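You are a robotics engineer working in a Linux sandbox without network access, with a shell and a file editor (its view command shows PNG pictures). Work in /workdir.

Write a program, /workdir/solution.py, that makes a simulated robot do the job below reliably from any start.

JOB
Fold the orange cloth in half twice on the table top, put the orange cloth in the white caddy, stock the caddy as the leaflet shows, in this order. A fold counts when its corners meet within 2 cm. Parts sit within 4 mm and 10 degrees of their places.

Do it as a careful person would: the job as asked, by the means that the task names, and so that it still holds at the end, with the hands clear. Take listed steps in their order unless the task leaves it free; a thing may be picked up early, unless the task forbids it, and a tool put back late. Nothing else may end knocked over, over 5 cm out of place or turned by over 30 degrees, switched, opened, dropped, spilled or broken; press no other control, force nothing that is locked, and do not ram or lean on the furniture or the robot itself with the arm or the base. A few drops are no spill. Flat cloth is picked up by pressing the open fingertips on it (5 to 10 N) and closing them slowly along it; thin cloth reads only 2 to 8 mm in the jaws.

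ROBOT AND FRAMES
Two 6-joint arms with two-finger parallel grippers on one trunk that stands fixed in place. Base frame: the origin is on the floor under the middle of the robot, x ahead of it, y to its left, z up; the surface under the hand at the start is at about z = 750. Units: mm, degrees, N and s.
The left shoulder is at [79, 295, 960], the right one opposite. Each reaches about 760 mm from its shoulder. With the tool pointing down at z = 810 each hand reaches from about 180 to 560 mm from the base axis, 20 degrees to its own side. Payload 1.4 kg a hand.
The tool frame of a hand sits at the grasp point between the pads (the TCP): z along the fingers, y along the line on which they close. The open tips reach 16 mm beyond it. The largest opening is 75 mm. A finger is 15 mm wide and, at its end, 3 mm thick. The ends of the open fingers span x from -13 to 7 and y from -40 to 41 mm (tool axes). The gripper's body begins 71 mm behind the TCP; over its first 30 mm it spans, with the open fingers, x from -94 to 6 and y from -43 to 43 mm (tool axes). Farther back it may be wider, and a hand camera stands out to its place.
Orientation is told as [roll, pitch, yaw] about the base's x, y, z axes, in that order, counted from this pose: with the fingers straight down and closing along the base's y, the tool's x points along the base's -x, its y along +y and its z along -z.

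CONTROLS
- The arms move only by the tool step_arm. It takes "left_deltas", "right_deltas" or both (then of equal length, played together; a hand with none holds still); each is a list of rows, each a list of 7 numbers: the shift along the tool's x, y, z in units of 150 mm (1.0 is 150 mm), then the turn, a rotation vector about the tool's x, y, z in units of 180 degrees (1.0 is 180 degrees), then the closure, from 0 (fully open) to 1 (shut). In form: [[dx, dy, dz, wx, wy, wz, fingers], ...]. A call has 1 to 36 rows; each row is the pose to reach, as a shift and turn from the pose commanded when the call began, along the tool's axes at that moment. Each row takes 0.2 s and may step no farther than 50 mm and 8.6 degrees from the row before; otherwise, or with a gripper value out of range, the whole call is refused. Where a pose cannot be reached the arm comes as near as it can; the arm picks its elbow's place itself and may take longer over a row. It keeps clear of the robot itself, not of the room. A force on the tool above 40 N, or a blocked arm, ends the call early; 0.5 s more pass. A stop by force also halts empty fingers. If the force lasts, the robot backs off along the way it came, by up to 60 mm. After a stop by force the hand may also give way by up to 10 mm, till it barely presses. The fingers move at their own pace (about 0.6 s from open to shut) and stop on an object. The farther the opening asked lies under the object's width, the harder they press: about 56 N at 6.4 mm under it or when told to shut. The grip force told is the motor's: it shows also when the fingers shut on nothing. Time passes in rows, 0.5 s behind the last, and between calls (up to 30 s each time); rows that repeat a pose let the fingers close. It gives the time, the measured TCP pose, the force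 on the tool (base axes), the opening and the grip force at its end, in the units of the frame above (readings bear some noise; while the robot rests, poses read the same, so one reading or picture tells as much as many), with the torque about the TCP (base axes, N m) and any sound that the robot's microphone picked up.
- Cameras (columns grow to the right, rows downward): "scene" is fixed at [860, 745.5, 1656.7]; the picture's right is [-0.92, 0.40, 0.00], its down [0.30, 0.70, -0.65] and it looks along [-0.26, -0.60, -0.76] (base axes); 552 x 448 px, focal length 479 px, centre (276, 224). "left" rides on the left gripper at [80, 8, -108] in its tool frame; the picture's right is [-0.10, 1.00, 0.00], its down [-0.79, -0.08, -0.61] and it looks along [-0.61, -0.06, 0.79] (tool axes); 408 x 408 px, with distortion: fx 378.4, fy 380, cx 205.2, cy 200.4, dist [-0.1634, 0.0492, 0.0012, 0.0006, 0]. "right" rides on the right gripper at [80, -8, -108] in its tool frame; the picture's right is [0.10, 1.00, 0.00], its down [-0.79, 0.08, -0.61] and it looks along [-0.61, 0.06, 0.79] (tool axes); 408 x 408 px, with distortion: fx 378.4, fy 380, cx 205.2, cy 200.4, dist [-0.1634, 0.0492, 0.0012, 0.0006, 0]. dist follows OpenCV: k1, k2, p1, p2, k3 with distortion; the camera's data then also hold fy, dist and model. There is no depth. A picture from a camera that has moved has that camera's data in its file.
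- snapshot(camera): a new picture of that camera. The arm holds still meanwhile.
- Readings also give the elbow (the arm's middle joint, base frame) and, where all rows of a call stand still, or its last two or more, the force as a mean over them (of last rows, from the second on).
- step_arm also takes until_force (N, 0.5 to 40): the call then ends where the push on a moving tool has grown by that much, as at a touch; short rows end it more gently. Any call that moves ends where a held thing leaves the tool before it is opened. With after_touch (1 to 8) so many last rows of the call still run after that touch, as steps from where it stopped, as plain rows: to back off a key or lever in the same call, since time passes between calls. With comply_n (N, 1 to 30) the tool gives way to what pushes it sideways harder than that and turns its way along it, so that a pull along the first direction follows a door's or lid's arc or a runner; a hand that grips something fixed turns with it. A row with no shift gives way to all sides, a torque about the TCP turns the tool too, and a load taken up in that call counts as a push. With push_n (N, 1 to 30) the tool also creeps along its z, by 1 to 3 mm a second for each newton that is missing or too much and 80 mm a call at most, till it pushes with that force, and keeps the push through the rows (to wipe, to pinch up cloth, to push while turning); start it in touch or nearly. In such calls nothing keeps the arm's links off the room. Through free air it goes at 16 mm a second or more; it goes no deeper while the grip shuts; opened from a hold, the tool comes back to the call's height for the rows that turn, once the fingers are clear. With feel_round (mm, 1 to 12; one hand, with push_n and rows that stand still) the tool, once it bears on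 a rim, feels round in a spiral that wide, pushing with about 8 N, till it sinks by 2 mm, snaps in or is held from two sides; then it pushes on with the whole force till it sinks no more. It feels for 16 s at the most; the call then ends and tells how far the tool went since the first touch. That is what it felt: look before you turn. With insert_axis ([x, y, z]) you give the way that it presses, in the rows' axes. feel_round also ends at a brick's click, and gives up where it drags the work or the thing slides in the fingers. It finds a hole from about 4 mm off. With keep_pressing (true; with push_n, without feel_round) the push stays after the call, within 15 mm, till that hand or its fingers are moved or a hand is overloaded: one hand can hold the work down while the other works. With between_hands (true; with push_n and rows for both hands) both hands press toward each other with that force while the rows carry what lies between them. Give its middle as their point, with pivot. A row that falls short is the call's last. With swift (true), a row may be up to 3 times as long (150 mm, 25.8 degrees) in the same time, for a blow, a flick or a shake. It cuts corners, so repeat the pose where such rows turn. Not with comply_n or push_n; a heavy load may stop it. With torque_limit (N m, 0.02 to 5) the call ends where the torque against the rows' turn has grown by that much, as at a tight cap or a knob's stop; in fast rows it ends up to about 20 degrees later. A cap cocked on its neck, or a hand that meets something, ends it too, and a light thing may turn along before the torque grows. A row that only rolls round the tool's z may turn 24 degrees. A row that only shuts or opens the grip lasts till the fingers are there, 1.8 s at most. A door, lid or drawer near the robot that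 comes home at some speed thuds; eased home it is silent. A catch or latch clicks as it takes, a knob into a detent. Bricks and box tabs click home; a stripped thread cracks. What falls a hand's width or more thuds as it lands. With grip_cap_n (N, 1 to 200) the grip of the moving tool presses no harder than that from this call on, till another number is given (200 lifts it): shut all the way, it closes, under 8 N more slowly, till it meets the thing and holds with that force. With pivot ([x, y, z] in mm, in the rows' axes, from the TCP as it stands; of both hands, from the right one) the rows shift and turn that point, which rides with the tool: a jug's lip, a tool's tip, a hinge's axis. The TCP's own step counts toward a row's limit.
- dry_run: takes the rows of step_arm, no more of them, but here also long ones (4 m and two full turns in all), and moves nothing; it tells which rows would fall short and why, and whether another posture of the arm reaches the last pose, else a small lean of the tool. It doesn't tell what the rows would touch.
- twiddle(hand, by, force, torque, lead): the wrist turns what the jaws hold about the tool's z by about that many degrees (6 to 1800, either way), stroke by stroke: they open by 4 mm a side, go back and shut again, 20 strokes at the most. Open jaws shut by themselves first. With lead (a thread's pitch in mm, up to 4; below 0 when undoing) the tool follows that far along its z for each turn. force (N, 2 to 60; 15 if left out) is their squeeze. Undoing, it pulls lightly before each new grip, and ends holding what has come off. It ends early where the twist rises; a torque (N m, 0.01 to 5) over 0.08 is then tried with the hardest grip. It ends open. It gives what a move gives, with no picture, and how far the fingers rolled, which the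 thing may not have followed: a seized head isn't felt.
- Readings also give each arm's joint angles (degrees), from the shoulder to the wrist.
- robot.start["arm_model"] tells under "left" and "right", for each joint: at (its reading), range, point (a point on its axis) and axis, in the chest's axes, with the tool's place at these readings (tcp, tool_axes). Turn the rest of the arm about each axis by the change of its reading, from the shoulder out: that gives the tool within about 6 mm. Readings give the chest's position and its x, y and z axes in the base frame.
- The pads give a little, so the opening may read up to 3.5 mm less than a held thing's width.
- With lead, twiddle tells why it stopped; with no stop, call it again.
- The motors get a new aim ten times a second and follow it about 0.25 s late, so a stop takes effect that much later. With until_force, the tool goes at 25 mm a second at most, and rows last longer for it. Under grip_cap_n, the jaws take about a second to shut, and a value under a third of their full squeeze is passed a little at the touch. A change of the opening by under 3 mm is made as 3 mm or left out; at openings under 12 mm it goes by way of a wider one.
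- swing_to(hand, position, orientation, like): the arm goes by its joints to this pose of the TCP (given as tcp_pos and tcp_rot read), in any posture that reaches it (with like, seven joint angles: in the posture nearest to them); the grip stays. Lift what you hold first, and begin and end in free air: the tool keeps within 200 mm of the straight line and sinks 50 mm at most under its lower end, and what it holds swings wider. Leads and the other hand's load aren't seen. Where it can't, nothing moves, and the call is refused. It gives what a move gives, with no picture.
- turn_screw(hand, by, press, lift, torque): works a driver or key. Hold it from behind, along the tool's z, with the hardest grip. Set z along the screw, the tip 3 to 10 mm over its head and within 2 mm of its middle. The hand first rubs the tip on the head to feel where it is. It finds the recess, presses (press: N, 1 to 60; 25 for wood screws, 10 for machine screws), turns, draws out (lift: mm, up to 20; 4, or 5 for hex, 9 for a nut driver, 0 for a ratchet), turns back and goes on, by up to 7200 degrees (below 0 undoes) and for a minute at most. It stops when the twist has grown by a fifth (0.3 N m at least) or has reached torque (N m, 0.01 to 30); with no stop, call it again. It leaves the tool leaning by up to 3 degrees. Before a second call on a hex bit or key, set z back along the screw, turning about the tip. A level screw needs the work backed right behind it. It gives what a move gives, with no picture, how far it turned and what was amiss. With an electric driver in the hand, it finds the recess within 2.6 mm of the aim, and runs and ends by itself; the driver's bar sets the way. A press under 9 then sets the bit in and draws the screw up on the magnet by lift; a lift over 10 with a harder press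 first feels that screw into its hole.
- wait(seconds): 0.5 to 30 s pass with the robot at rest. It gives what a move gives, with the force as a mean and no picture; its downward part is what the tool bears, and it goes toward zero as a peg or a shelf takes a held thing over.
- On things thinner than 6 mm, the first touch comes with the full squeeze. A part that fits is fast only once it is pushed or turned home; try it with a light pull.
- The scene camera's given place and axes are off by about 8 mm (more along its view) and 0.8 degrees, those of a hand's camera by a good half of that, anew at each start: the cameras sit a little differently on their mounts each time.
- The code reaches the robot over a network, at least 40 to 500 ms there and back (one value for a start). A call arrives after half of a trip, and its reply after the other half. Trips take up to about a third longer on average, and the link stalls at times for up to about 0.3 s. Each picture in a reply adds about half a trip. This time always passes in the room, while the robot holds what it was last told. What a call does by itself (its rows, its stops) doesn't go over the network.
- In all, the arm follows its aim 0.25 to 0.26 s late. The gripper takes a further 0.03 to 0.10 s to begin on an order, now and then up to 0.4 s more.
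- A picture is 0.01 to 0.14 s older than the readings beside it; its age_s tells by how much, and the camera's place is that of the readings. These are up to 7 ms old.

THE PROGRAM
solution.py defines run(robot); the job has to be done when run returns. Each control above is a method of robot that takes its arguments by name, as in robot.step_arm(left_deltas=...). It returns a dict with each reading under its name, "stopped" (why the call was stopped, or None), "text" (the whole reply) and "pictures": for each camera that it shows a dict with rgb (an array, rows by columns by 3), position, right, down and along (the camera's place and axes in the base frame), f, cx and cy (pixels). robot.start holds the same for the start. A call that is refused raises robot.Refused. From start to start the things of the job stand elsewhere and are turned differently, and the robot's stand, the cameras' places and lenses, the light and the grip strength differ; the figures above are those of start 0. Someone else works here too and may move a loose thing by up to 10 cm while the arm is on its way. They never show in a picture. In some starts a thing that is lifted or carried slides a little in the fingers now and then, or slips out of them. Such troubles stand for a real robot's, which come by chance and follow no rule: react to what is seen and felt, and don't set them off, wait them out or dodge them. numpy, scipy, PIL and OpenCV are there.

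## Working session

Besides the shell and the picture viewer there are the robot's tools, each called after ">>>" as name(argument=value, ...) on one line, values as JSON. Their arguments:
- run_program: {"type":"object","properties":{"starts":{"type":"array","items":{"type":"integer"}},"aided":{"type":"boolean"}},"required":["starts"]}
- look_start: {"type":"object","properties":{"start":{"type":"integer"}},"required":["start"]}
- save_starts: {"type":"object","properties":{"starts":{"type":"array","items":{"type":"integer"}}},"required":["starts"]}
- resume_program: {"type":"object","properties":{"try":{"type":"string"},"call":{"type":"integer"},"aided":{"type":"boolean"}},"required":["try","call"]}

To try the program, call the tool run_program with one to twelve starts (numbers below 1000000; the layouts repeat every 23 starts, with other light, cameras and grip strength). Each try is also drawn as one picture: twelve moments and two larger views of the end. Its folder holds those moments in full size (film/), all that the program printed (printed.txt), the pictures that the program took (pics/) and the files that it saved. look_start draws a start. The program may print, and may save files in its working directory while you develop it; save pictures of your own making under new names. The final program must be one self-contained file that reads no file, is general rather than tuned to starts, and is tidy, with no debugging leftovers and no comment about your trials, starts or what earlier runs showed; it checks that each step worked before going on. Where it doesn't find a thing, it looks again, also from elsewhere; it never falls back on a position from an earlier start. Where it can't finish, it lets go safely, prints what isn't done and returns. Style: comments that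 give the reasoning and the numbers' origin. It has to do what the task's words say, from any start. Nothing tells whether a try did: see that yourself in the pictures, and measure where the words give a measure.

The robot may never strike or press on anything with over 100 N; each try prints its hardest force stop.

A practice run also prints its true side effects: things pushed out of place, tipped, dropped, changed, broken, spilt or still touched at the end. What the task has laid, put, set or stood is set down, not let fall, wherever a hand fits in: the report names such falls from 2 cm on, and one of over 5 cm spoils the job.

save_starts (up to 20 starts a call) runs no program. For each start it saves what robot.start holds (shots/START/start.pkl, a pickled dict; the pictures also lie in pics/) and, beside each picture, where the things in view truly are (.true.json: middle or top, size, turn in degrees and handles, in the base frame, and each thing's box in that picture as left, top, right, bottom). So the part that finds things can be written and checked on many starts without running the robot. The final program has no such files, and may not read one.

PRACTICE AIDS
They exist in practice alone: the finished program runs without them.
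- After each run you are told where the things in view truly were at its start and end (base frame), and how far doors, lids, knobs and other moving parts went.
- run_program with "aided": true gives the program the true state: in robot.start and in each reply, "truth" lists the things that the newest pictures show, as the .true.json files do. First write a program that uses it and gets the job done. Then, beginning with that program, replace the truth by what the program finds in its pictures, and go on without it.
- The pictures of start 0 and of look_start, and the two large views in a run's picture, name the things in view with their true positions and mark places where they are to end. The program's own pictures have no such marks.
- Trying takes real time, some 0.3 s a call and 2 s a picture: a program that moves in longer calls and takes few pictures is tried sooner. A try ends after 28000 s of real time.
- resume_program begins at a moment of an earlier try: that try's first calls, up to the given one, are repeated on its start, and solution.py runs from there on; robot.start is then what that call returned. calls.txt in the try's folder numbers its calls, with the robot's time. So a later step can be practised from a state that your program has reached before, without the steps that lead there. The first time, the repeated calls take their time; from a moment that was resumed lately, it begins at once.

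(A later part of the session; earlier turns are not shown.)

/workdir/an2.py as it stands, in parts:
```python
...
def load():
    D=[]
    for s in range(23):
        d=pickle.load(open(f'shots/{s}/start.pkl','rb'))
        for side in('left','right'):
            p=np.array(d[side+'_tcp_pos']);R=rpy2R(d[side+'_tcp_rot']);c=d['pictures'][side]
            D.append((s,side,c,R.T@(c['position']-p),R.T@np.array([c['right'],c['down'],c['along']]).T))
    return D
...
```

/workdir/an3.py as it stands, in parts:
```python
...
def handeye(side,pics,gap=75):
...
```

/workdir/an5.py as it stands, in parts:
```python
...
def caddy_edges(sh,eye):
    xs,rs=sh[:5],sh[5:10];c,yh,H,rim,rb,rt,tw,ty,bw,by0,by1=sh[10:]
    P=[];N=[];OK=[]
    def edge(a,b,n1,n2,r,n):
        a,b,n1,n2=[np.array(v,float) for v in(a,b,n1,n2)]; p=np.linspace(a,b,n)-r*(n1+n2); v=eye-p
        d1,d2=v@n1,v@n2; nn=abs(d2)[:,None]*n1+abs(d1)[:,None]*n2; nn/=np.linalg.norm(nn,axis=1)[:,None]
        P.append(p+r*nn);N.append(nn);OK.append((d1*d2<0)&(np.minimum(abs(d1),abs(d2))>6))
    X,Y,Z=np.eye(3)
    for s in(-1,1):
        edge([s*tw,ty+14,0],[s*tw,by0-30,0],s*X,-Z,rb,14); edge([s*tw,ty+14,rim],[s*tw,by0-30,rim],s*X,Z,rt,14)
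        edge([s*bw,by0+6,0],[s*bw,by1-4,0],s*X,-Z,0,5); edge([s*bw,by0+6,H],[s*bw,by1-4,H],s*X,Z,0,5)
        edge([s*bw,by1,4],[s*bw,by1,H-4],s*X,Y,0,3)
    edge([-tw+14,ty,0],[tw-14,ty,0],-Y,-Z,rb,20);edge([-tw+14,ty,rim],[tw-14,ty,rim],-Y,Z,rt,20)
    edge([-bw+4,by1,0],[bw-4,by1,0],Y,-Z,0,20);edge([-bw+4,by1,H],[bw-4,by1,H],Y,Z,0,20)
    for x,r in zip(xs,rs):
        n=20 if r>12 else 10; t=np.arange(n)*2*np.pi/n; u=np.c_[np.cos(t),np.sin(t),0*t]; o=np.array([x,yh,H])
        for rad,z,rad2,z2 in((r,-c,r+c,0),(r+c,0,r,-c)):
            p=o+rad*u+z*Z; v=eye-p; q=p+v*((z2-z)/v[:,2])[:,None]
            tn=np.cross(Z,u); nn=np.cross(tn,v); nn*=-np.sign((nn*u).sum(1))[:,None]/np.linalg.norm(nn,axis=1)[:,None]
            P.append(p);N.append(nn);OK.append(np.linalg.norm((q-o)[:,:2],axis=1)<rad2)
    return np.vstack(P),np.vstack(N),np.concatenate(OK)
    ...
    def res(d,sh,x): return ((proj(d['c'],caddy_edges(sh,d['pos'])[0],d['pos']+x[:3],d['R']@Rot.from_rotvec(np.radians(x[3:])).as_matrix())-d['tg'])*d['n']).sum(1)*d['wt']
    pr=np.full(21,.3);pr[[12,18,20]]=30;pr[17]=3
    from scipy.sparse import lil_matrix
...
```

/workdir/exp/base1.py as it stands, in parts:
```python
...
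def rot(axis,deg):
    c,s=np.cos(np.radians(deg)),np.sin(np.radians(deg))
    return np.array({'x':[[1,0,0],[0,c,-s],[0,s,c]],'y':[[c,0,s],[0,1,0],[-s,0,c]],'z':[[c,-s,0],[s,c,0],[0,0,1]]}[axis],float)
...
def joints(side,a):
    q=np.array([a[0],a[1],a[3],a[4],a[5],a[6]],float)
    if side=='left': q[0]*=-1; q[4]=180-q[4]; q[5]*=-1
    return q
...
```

View /workdir/tmp/a.png

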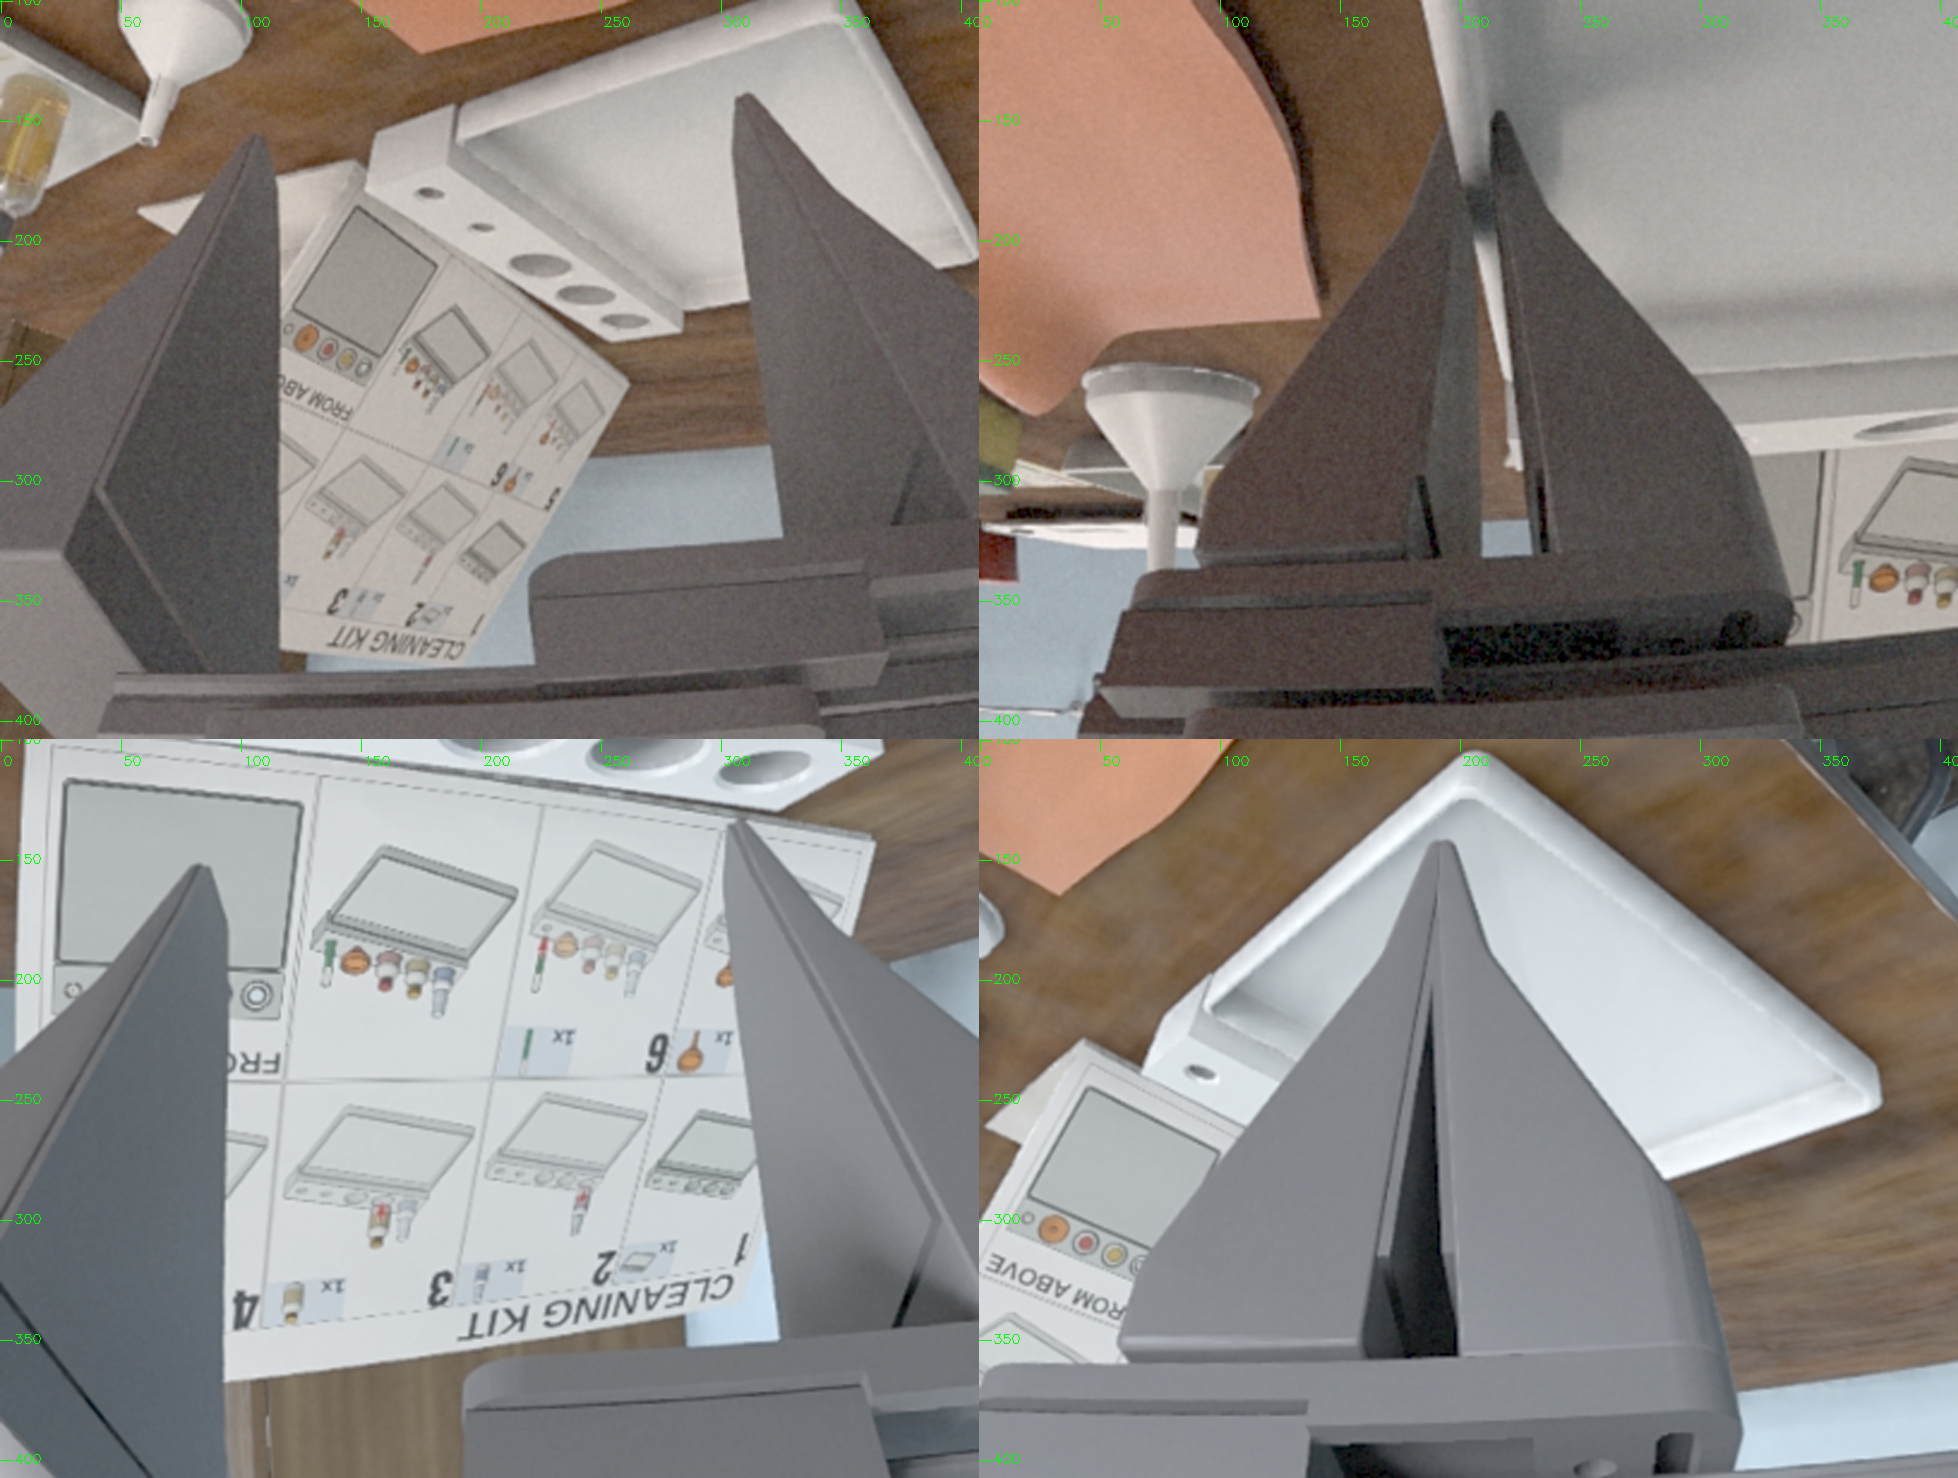

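```bash
cd /workdir; sed -i 's/n=20 if r>12 else 10;/n=20 if x<35 else 10;/; s/pr=np.full(21,.3)/pr=np.full(21,1.)/' an5.py; time python3 an5.py
```

```text
{'x1': -95.6, 'x2': -46.6, 'x3': 4.4, 'x4': 60.4, 'x5': 104.4, 'r1': 15.9, 'r2': 18.4, 'r3': 18.6, 'r4': 6.2, 'r5': 6.9, 'c': 2.6, 'yh': 126.2, 'H': 36.0, 'rim': 21.8, 'rb': 2.8, 'rt': 1.9, 'tw': 124.7, 'ty': -97.2, 'bw': 125.0, 'by0': 98.0, 'by1': 154.0}
{'x1': -95.7, 'x2': -46.8, 'x3': 4.2, 'x4': 60.1, 'x5': 104.0, 'r1': 15.8, 'r2': 18.4, 'r3': 18.4, 'r4': 6.2, 'r5': 6.7, 'c': 2.6, 'yh': 126.3, 'H': 36.0, 'rim': 22.1, 'rb': 3.5, 'rt': 1.8, 'tw': 125.0, 'ty': -97.1, 'bw': 125.0, 'by0': 98.0, 'by1': 154.0}
{'x1': -95.7, 'x2': -46.7, 'x3': 4.2, 'x4': 60.1, 'x5': 104.0, 'r1': 15.8, 'r2': 18.4, 'r3': 18.4, 'r4': 6.2, 'r5': 6.7, 'c': 2.6, 'yh': 126.3, 'H': 36.0, 'rim': 22.1, 'rb': 3.5, 'rt': 1.8, 'tw': 125.0, 'ty': -97.1, 'bw': 125.0, 'by0': 98.0, 'by1': 154.0}
007_start17 dp [ 4.5 -0.7  0.8] dr(tool) [0.5 2.  4.2] dq [-0.7  3.1 -4.7  3.6 -0.8  3.6] q [-7. 27. 64. 81. 92. 36.] e 0.15 113 1.2
007_start17 dp [ 0.5  4.  -4.3] dr(tool) [-1.2  0.5  3.9] dq [-0.2  1.1 -0.9  0.8 -0.8  3.8] q [-20.  28.  61.  80.  94. -28.] e 0.16 69 2.7
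007_start17 dp [ 2.4 -1.7  0.7] dr(tool) [0.3 1.9 4.2] dq [-0.7  2.8 -4.7  3.9 -0.6  3.4] q [-13.  39.  66.  61.  85.  20.] e 0.21 112 0.9
007_start17 dp [ 3.1  1.6 -1.4] dr(tool) [-0.4  2.   3.7] dq [-0.4  2.3 -3.3  2.8 -1.1  3.5] q [-15.  32.  78.  58.  96.  16.] e 0.11 57 1.3
007_start17 dp [ 2.9 -0.5 -0.7] dr(tool) [-0.1  1.9  3.9] dq [-0.8  1.9 -3.1  2.6 -1.1  3.5] q [-14.  31.  78.  60. 102.  26.] e 0.12 31 1.6
007_start17 dp [ 4.   4.  -3.5] dr(tool) [-1.2  1.1  4.2] dq [ 0.2  2.1 -2.3  1.7 -0.5  4.2] q [-35.  21.  90.  52.  79. -31.] e 0.2 55 2.6
007_start17 dp [ 3.7  0.2 -0.3] dr(tool) [-0.5  1.7  4. ] dq [-0.6  2.6 -3.8  2.9 -0.9  3.6] q [-18.  31.  67.  76.  96.  12.] e 0.14 49 2.6
007_start17 dp [3.9 0.5 0.7] dr(tool) [0.1 1.9 3.9] dq [-0.3  2.5 -3.7  3.1 -0.9  3.4] q [-23.  32.  73.  66.  84.  27.] e 0.13 67 1.3
007_start2 dp [ 1.  -1.5  0.4] dr(tool) [ 0.9 -0.5  0.4] dq [ 0.1  0.5 -0.9  0.7  1.   0.5] q [ 12.  36.  61.  64. 106.  42.] e 0.23 143 0.7
007_start2 dp [ 0.6 -1.4 -2. ] dr(tool) [ 1.1 -0.3  0.4] dq [ 0.2  0.4 -0.3  0.1  1.2  0.6] q [-4. 36. 68. 55. 97. 29.] e 0.14 80 2.1
007_start2 dp [0.9 0.6 0.5] dr(tool) [0.8 0.7 0.4] dq [ 0.4  1.1 -2.2  1.7  1.   0.8] q [-14.  38.  62.  58.  85.   2.] e 0.15 94 0.9
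007_start2 dp [ 0.3 -1.2 -0.7] dr(tool) [ 0.9 -0.1  0.3] dq [ 0.1  0.5 -0.7  0.8  0.8  0.5] q [ 10.  29.  78.  48. 100.  42.] e 0.23 126 0.7
007_start2 dp [-0.8  2.1 -0.8] dr(tool) [1.  0.4 0.6] dq [ 0.6  0.2 -0.2  0.4  1.2  1.1] q [-11.  34.  76.  42.  91.  -4.] e 0.15 88 0.9
007_start2 dp [-0.7 -2.8 -0.6] dr(tool) [ 0.2 -0.2  0.5] dq [-0.4 -0.3  0.5 -0.5  0.2  0.2] q [  0.  24.  87.  53. 109.  23.] e 0.15 57 2.7
007_start2 dp [-0.4 -0.4  0.6] dr(tool) [1.  0.3 0.5] dq [ 0.3  0.4 -0.8  0.8  1.2  0.9] q [  1.  33.  80.  42. 104.   5.] e 0.23 127 0.8
007_start2 dp [ 0.   2.3 -2.7] dr(tool) [0.4 0.8 0.8] dq [ 0.7  0.4 -0.   0.   1.1  1.3] q [-25.  15.  97.  41.  79. -38.] e 0.17 139 0.7
007_start1 dp [-1.4 -5.2  3.8] dr(tool) [ 1.7 -3.4  1.9] dq [-0.7 -5.8 10.  -8.  -0.   1.2] q [-19.  49.  41.  72.  91. -25.] e 0.13 129 0.7
007_start1 dp [-1.  -6.7  6.5] dr(tool) [ 0.  -3.4  1.7] dq [-0.8 -3.5  5.4 -5.3  0.2  1.3] q [-16.  43.  65.  44.  85.   9.] e 0.13 98 0.8
007_start1 dp [-0.4 -3.9  2.5] dr(tool) [ 0.6 -3.7  2.6] dq [-0.5 -4.3  7.1 -6.8  0.3  1.5] q [-14.  41.  62.  58. 100.  -3.] e 0.18 69 2.0
007_start1 dp [-0.7 -5.1  7.5] dr(tool) [ 0.1 -3.5  1.6] dq [-0.6 -3.3  4.  -4.1  0.5  1.3] q [-10.  26.  81.  47.  85.  11.] e 0.23 140 0.7
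007_start1 dp [-0.4 -3.7  3.7] dr(tool) [ 0.2 -3.8  2.1] dq [-0.6 -4.7  7.8 -7.1 -0.2  1.2] q [-18.  39.  55.  62.  95.  -2.] e 0.14 101 1.7
007_start1 dp [1.3 1.8 7.1] dr(tool) [-2.3 -2.4  2.9] dq [ 0.5 -3.6  5.2 -4.8  1.   2.1] q [  6.  37.  64.  59. 110.  58.] e 0.13 127 0.7
007_start1 dp [ 0.3 -0.2  5.8] dr(tool) [-0.5 -3.7  2.8] dq [-0.  -4.1  6.3 -5.9  0.5  1.6] q [ -4.  39.  65.  55. 108.  14.] e 0.19 90 1.0
007_start1 dp [ 0.  -0.8  6.1] dr(tool) [-2.  -2.9  2.6] dq [-0.1 -4.5  7.2 -6.4  0.4  1.5] q [ -6.  42.  61.  55. 108.  41.] e 0.15 96 1.6
006_start0 dp [ 2.9 -0.8 -0.6] dr(tool) [-1.6  3.1 -1.1] dq [-0.3  4.7 -7.4  6.  -1.2 -1.5] q [-6. 33. 68. 70. 89. -6.] e 0.14 112 1.2
006_start0 dp [ 1.2 -2.7 -3.2] dr(tool) [-1.3  3.2 -1.4] dq [-0.5  5.  -8.4  6.8 -1.1 -2. ] q [-5. 44. 60. 56. 89. -5.] e 0.13 118 1.0
006_start0 dp [ 2.5 -2.  -6.4] dr(tool) [-0.2  3.7 -0.9] dq [ -0.4   7.5 -14.   10.1  -1.   -0.8] q [-5. 52. 50. 45. 97. 10.] e 0.23 93 0.7
006_start0 dp [ 6.3 -2.3 -7.7] dr(tool) [-0.6  2.3 -2. ] dq [-0.4  5.6 -9.8  6.4 -1.2 -1.8] q [ -5.  54.  53.  30. 100.  12.] e 0.22 104 0.7
006_start0 dp [-5.5  4.5 -5.6] dr(tool) [ 0.8  5.6 -0.2] dq [-0.3  5.9 -9.8  9.4 -2.1 -1. ] q [-15.  49.  56.  55.  86.  29.] e 0.1 39 2.1
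006_start0 dp [ 2.4  2.8 -7.6] dr(tool) [-3.4  0.2 -3.3] dq [ 0.   3.6 -5.   4.6 -1.2 -3.3] q [ -8.  40.  72.  50.  88. -64.] e 0.14 45 2.0
real	0m47.657s
user	0m47.369s
sys	0m0.702s
```

```bash
cd /workdir
python3 - <<'E'
exec(open('/workdir/exp/base1.py').read())
D=pickle.load(open('/workdir/tmp/D.pkl','rb'))
for d in D:
    pt,Rt=d['true'];q=joints('left',d['rd']['left_joint angles']);w=np.degrees(Rot.from_matrix(Rt@d['Rt'].T).as_rotvec())
    print(d['run'][-3:],'w base',w,'w arm',rot('z',-q[0])@w,'dp arm',rot('z',-q[0])@(pt-d['pt']),'p',d['pt'].round(),'q',q.round(),'pitch',q[1:4].sum().round(),d['cov'][:3].max().round(1))
E
```

```text
t17 w base [ 1.6  1.6 -4.1] w arm [ 1.4  1.8 -4.1] dp arm [ 4.5 -0.1  0.8] p [ 445.  272. 1010.] q [-7. 27. 64. 81. 92. 36.] pitch 171.0 1.2
t17 w base [ 1.7  0.1 -3.7] w arm [ 1.6  0.7 -3.7] dp arm [-0.9  3.9 -4.3] p [ 422.  132. 1014.] q [-20.  28.  61.  80.  94. -28.] pitch 169.0 2.7
t17 w base [ 1.8  1.9 -3.8] w arm [ 1.4  2.3 -3.8] dp arm [ 2.7 -1.1  0.7] p [514. 226. 922.] q [-13.  39.  66.  61.  85.  20.] pitch 165.0 0.9
t17 w base [ 2.   0.9 -3.6] w arm [ 1.8  1.4 -3.6] dp arm [ 2.6  2.4 -1.4] p [466. 184. 912.] q [-15.  32.  78.  58.  96.  16.] pitch 168.0 1.3
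t17 w base [ 1.8  0.3 -3.9] w arm [ 1.7  0.8 -3.9] dp arm [ 3.   0.3 -0.7] p [458. 183. 921.] q [-14.  31.  78.  60. 102.  26.] pitch 169.0 1.6
t17 w base [ 2.7  1.  -3.5] w arm [ 1.6  2.3 -3.5] dp arm [ 1.   5.5 -3.5] p [396.  78. 936.] q [-35.  21.  90.  52.  79. -31.] pitch 162.0 2.6
t17 w base [ 1.6  0.7 -4. ] w arm [ 1.3  1.2 -4. ] dp arm [ 3.4  1.3 -0.3] p [428. 176. 969.] q [-18.  31.  67.  76.  96.  12.] pitch 174.0 2.6
t17 w base [ 2.1  1.4 -3.5] w arm [ 1.3  2.1 -3.5] dp arm [3.4 2.  0.7] p [451. 176. 941.] q [-23.  32.  73.  66.  84.  27.] pitch 171.0 1.3
rt2 w base [-0.8 -0.  -0.8] w arm [-0.8  0.1 -0.8] dp arm [ 0.6 -1.7  0.4] p [524. 386. 964.] q [ 12.  36.  61.  64. 106.  42.] pitch 161.0 0.7
rt2 w base [-0.9  0.2 -0.8] w arm [-0.9  0.2 -0.8] dp arm [ 0.7 -1.4 -2. ] p [539. 268. 936.] q [-4. 36. 68. 55. 97. 29.] pitch 158.0 2.1
rt2 w base [-0.4  0.9 -0.7] w arm [-0.6  0.7 -0.7] dp arm [0.7 0.8 0.5] p [534. 197. 949.] q [-14.  38.  62.  58.  85.   2.] pitch 158.0 0.9
rt2 w base [-0.6  0.3 -0.7] w arm [-0.6  0.5 -0.7] dp arm [ 0.1 -1.3 -0.7] p [527. 384. 943.] q [ 10.  29.  78.  48. 100.  42.] pitch 155.0 0.7
rt2 w base [-0.5  0.4 -1. ] w arm [-0.6  0.3 -1. ] dp arm [-1.2  1.9 -0.8] p [542. 196. 924.] q [-11.  34.  76.  42.  91.  -4.] pitch 152.0 0.9
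rt2 w base [-0.1 -0.2 -0.5] w arm [-0.1 -0.2 -0.5] dp arm [-0.7 -2.8 -0.6] p [464. 263. 933.] q [  0.  24.  87.  53. 109.  23.] pitch 164.0 2.7
rt2 w base [-0.7  0.2 -1. ] w arm [-0.7  0.2 -1. ] dp arm [-0.4 -0.4  0.6] p [535. 267. 911.] q [  1.  33.  80.  42. 104.   5.] pitch 154.0 0.8
rt2 w base [-0.2  0.7 -1. ] w arm [-0.4  0.5 -1. ] dp arm [-0.9  2.1 -2.7] p [438. 126. 944.] q [-25.  15.  97.  41.  79. -38.] pitch 153.0 0.7
rt1 w base [-0.8 -3.8 -1.8] w arm [ 0.5 -3.8 -1.8] dp arm [ 0.4 -5.3  3.8] p [527. 116. 955.] q [-19.  49.  41.  72.  91. -25.] pitch 162.0 0.7
rt1 w base [-0.5 -3.1 -2. ] w arm [ 0.4 -3.2 -2. ] dp arm [ 0.9 -6.7  6.5] p [568. 171. 900.] q [-16.  43.  65.  44.  85.   9.] pitch 153.0 0.8
rt1 w base [-0.8 -4.1 -1.9] w arm [ 0.3 -4.2 -1.9] dp arm [ 0.5 -3.9  2.5] p [518. 149. 926.] q [-14.  41.  62.  58. 100.  -3.] pitch 161.0 2.0
rt1 w base [-0.4 -3.3 -2. ] w arm [ 0.2 -3.3 -2. ] dp arm [ 0.2 -5.2  7.5] p [512. 239. 949.] q [-10.  26.  81.  47.  85.  11.] pitch 154.0 0.7
rt1 w base [-0.6 -4.  -1.6] w arm [ 0.6 -4.  -1.6] dp arm [ 0.7 -3.6  3.7] p [523. 134. 970.] q [-18.  39.  55.  62.  95.  -2.] pitch 156.0 1.7
rt1 w base [ 0.2 -4.  -1.8] w arm [-0.2 -4.  -1.8] dp arm [1.5 1.6 7.1] p [551. 334. 944.] q [  6.  37.  64.  59. 110.  58.] pitch 160.0 0.7
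rt1 w base [-0.2 -4.3 -1.6] w arm [ 0.2 -4.3 -1.6] dp arm [ 0.3 -0.2  5.8] p [541. 225. 931.] q [ -4.  39.  65.  55. 108.  14.] pitch 158.0 1.0
rt1 w base [-0.3 -4.2 -1.5] w arm [ 0.2 -4.2 -1.5] dp arm [ 0.1 -0.8  6.1] p [564. 222. 927.] q [ -6.  42.  61.  55. 108.  41.] pitch 158.0 1.6
rt0 w base [1.3 3.2 1.3] w arm [1.  3.3 1.3] dp arm [ 2.9 -0.5 -0.6] p [471. 258. 950.] q [-6. 33. 68. 70. 89. -6.] pitch 170.0 1.2
rt0 w base [0.8 3.2 1.7] w arm [0.5 3.3 1.7] dp arm [ 1.4 -2.6 -3.2] p [551. 257. 904.] q [-5. 44. 60. 56. 89. -5.] pitch 161.0 1.0
rt0 w base [0.8 3.7 0.9] w arm [0.5 3.7 0.9] dp arm [ 2.6 -1.8 -6.4] p [630. 236. 906.] q [-5. 52. 50. 45. 97. 10.] pitch 147.0 0.7
rt0 w base [-0.1  2.4  1.8] w arm [-0.3  2.4  1.8] dp arm [ 6.4 -1.8 -7.7] p [673. 230. 891.] q [ -5.  54.  53.  30. 100.  12.] pitch 137.0 0.7
rt0 w base [3.1 4.6 1.2] w arm [1.8 5.3 1.2] dp arm [-6.5  2.9 -5.6] p [567. 194. 888.] q [-15.  49.  56.  55.  86.  29.] pitch 160.0 2.1
rt0 w base [0.6 3.  3.6] w arm [0.2 3.  3.6] dp arm [ 2.   3.1 -7.6] p [547. 201. 889.] q [ -8.  40.  72.  50.  88. -64.] pitch 162.0 2.0
```

```bash
cd /workdir && ls -la . exp src tmp runs && cat exp/base1.py
```

```text
.:
total 80
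drwxr-xr-x  9 agent agent 4096 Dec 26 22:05 .
drwxr-xr-x 22 root  root  4096 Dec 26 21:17 ..
-rw-r--r--  1 agent agent 1580 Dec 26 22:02 an1.py
-rw-r--r--  1 agent agent 2187 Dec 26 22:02 an2.py
-rw-r--r--  1 agent agent 3203 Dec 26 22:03 an3.py
-rw-r--r--  1 agent agent 1859 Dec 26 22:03 an4.py
-rw-r--r--  1 agent agent 6687 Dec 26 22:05 an5.py
drwxr-xr-x  2 agent agent 4096 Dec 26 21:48 exp
-rw-r--r--  1 agent agent  793 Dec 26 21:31 mont.py
drwxr-xr-x  2 agent agent 4096 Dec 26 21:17 pics
drwxr-xr-x  9 agent agent 4096 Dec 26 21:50 runs
drwxr-xr-x 25 agent agent 4096 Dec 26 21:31 shots
-rw-r--r--  1 agent agent 6387 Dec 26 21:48 solution.py
drwxr-xr-x  2 agent agent 4096 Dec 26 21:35 src
drwxr-xr-x  3 agent agent 4096 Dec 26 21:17 start0
-rw-r--r--  1 agent agent 1172 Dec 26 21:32 tab.py
drwxr-xr-x  2 agent agent 4096 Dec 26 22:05 tmp

exp:
total 32
drwxr-xr-x 2 agent agent 4096 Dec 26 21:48 .
drwxr-xr-x 9 agent agent 4096 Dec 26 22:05 ..
-rw-r--r-- 1 agent agent 1639 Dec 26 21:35 base0.py
-rw-r--r-- 1 agent agent 4776 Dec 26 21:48 base1.py
-rw-r--r-- 1 agent agent  786 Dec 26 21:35 e1.py
-rw-r--r-- 1 agent agent 1122 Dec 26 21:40 e2.py
-rw-r--r-- 1 agent agent 1611 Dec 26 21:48 e3.py

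runs:
total 36
drwxr-xr-x 9 agent agent 4096 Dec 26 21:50 .
drwxr-xr-x 9 agent agent 4096 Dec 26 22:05 ..
drwxr-xr-x 3 agent agent 4096 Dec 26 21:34 003_start20
drwxr-xr-x 4 agent agent 4096 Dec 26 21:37 004_start0
drwxr-xr-x 4 agent agent 4096 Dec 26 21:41 005_start0
drwxr-xr-x 4 agent agent 4096 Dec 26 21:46 006_start0
drwxr-xr-x 4 agent agent 4096 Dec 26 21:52 007_start1
drwxr-xr-x 4 agent agent 4096 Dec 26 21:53 007_start17
drwxr-xr-x 4 agent agent 4096 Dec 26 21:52 007_start2

src:
total 8
drwxr-xr-x 2 agent agent 4096 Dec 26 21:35 .
drwxr-xr-x 9 agent agent 4096 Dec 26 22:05 ..

tmp:
total 27576
drwxr-xr-x 2 agent agent     4096 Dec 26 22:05 .
drwxr-xr-x 9 agent agent     4096 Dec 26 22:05 ..
-rw-r--r-- 1 agent agent 20619357 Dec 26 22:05 D.pkl
-rw-r--r-- 1 agent agent  1834254 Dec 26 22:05 a.png
-rw-r--r-- 1 agent agent  3510909 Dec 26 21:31 b.png
-rw-r--r-- 1 agent agent  2254761 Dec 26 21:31 c.png
import numpy as np, pickle, time, cv2
from scipy.spatial.transform import Rotation as Rot
np.set_printoptions(suppress=True,precision=1,linewidth=200)
R0=np.diag([-1.,1,-1])
def rot(axis,deg):
    c,s=np.cos(np.radians(deg)),np.sin(np.radians(deg))
    return np.array({'x':[[1,0,0],[0,c,-s],[0,s,c]],'y':[[c,0,s],[0,1,0],[-s,0,c]],'z':[[c,-s,0],[s,c,0],[0,0,1]]}[axis],float)
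def rpy2R(r): return rot('z',r[2])@rot('y',r[1])@rot('x',r[0])@R0
def R2rpy(R): return Rot.from_matrix(R@R0).as_euler('xyz',degrees=True)
def tool(az,tilt=0,roll=0): return rot('z',az)@rot('y',-tilt)@rot('z',roll)@R0
WR=np.array([-44.,0,-166.3]); L1,L2,L3=264.,252.2,74.; BEND=13.76
LIM=np.array([[-140,140],[-88,118],[2,175],[-88,88],[2,178],[-118,118]],float)
def base(side): return np.array([60.,300. if side=='left' else -300.,960.])
def fk(side,q):
    # q: azimuth, j2, j3, j4, j5, j6 (signs of the right arm)
    A=rot('z',q[0]); a1=np.radians(q[1]); a2=np.radians(q[1]+q[2]-BEND); a3=np.radians(q[1]+q[2]+q[3])
    W=base(side)+A@np.array([20+L1*np.sin(a1)+L2*np.sin(a2)+L3*np.sin(a3),0,L1*np.cos(a1)+L2*np.cos(a2)+L3*np.cos(a3)])
    R=A@rot('y',q[1]+q[2]+q[3])@rot('x',q[4]-90)@rot('z',q[5])
    return W-R@WR,R
def ik(side,p,R):
    W=p+R@WR-base(side); az=np.degrees(np.arctan2(W[1],W[0])); M=rot('z',-az)@R
    pitch=np.degrees(np.arctan2(M[0,2],M[2,2]))%360; j5=90-np.degrees(np.arcsin(np.clip(M[1,2],-1,1)))
    j6=np.degrees(np.arctan2(M[1,0],M[1,1]))
    r=np.hypot(W[0],W[1])-20-L3*np.sin(np.radians(pitch)); z=W[2]-L3*np.cos(np.radians(pitch))
    c=(r*r+z*z-L1**2-L2**2)/(2*L1*L2)
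    if abs(c)>1: return None
    e=np.arccos(c); j2=np.degrees(np.arctan2(r,z)-np.arctan2(L2*np.sin(e),L1+L2*np.cos(e))); j3=np.degrees(e)+BEND
    return np.array([az,j2,j3,pitch-j2-j3,j5,j6])
def joints(side,a):
    q=np.array([a[0],a[1],a[3],a[4],a[5],a[6]],float)
    if side=='left': q[0]*=-1; q[4]=180-q[4]; q[5]*=-1
    return q
def margin(q): return -99 if q is None else min((q-LIM[:,0]).min(),(LIM[:,1]-q).min(),q[2]-BEND-10)
LOG=[]
class Arm:
    def __init__(s,robot,side):
        s.robot=robot; s.side=side; s.take(robot.start); s.cp=s.p.copy(); s.cR=s.R.copy(); s.g=0.
    def take(s,r):
        s.r=r; s.p=np.array(r[s.side+'_tcp_pos'],float); s.R=rpy2R(r[s.side+'_tcp_rot']); s.f=np.array(r[s.side+'_wrist_force']); s.gap=r[s.side+'_finger_gap']; s.q=joints(s.side,r[s.side+'_joint angles'])
    def go(s,p=None,R=None,g=None,v=40,hold=0,**kw):
        p=s.cp if p is None else np.array(p,float); R=s.cR if R is None else R
        if g is not None: s.g=g
        d=s.cR.T@(p-s.cp); w=Rot.from_matrix(s.cR.T@R).as_rotvec()
        n=int(min(36-hold,max(1,np.ceil(np.linalg.norm(d)/v),np.ceil(np.degrees(np.linalg.norm(w))/7))))
        rows=[[*(d*k/n/150),*(w*k/n/np.pi),s.g] for k in range(1,n+1)]
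        rows+= [rows[-1]]*hold
        r=s.robot.step_arm(**{s.side+'_deltas':[[float(x) for x in r] for r in rows]},**kw)
        s.take(r)
        if r['stopped'] and np.linalg.norm(d)>0:
            u=(p-s.cp)/np.linalg.norm(d); p=s.cp+u*(u@(s.p-s.cp))
        if 'push_n' in kw: p=p+R[:,2]*(R[:,2]@(s.p-p))
        s.cp=p; s.cR=R
        qc=ik(s.side,p,R)
        print('go',s.side[0],p,'e',(s.p-p),'r',np.degrees(Rot.from_matrix(s.R@R.T).as_rotvec()),'dq',None if qc is None else s.q-qc,'F',s.f,'gap',s.gap,'t',r['time_s'],(r['stopped'] or '')[:60], ' '.join(l for l in r['text'].split('\n') if not l.startswith(('left_','right_','chest','time_s','stopped','left joints','right joints'))))
        return r
    def snap(s,cam=None):
        r=s.robot.snapshot(camera=cam or s.side); LOG.append((cam or s.side,dict(r),dict(s.r))); return r
def show(r,names):
    for t in r.get('truth',[]):
        if t['name'] in names: print('   ',{k:v for k,v in t.items() if k not in('box','size','corners')})
def save(): pickle.dump(LOG,open('log.pkl','wb'))
def lookpose(target,az,dist,tilt=0,roll=0):
    R=tool(az,tilt,roll); d=R@np.array([-.42,0,.907]); return np.array(target)-d*dist-R@np.array([80,0,-108]),R
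def local(robot):
    for t in robot.start['truth']:
        if t['name']=='white caddy' and 'top' in t:
            A=rot('z',t['yaw']); o=np.array([*t['top'][:2],0.]); return (lambda x,y,z: o+A@np.array([x,y,z],float)),t['yaw']
def pathok(a,p,R):
    w=Rot.from_matrix(a.cR.T@R).as_rotvec()
    return all(margin(ik(a.side,a.cp+(p-a.cp)*k,a.cR@Rot.from_rotvec(w*k).as_matrix()))>2 for k in np.linspace(.1,1,10))
def swing(a,p,R):
    t=a.r['time_s']
    r=a.robot.swing_to(hand=a.side,position=[float(x) for x in p],orientation=[float(x) for x in R2rpy(R)]); a.take(r); a.cp=np.array(p,float); a.cR=R
    print('swing',a.cp,'e',a.p-a.cp,'dq',a.q-ik(a.side,a.cp,R),'dt',r['time_s']-t,r['stopped'])
def azim(side,p): d=p-base(side); return np.degrees(np.arctan2(d[1],d[0]))
```

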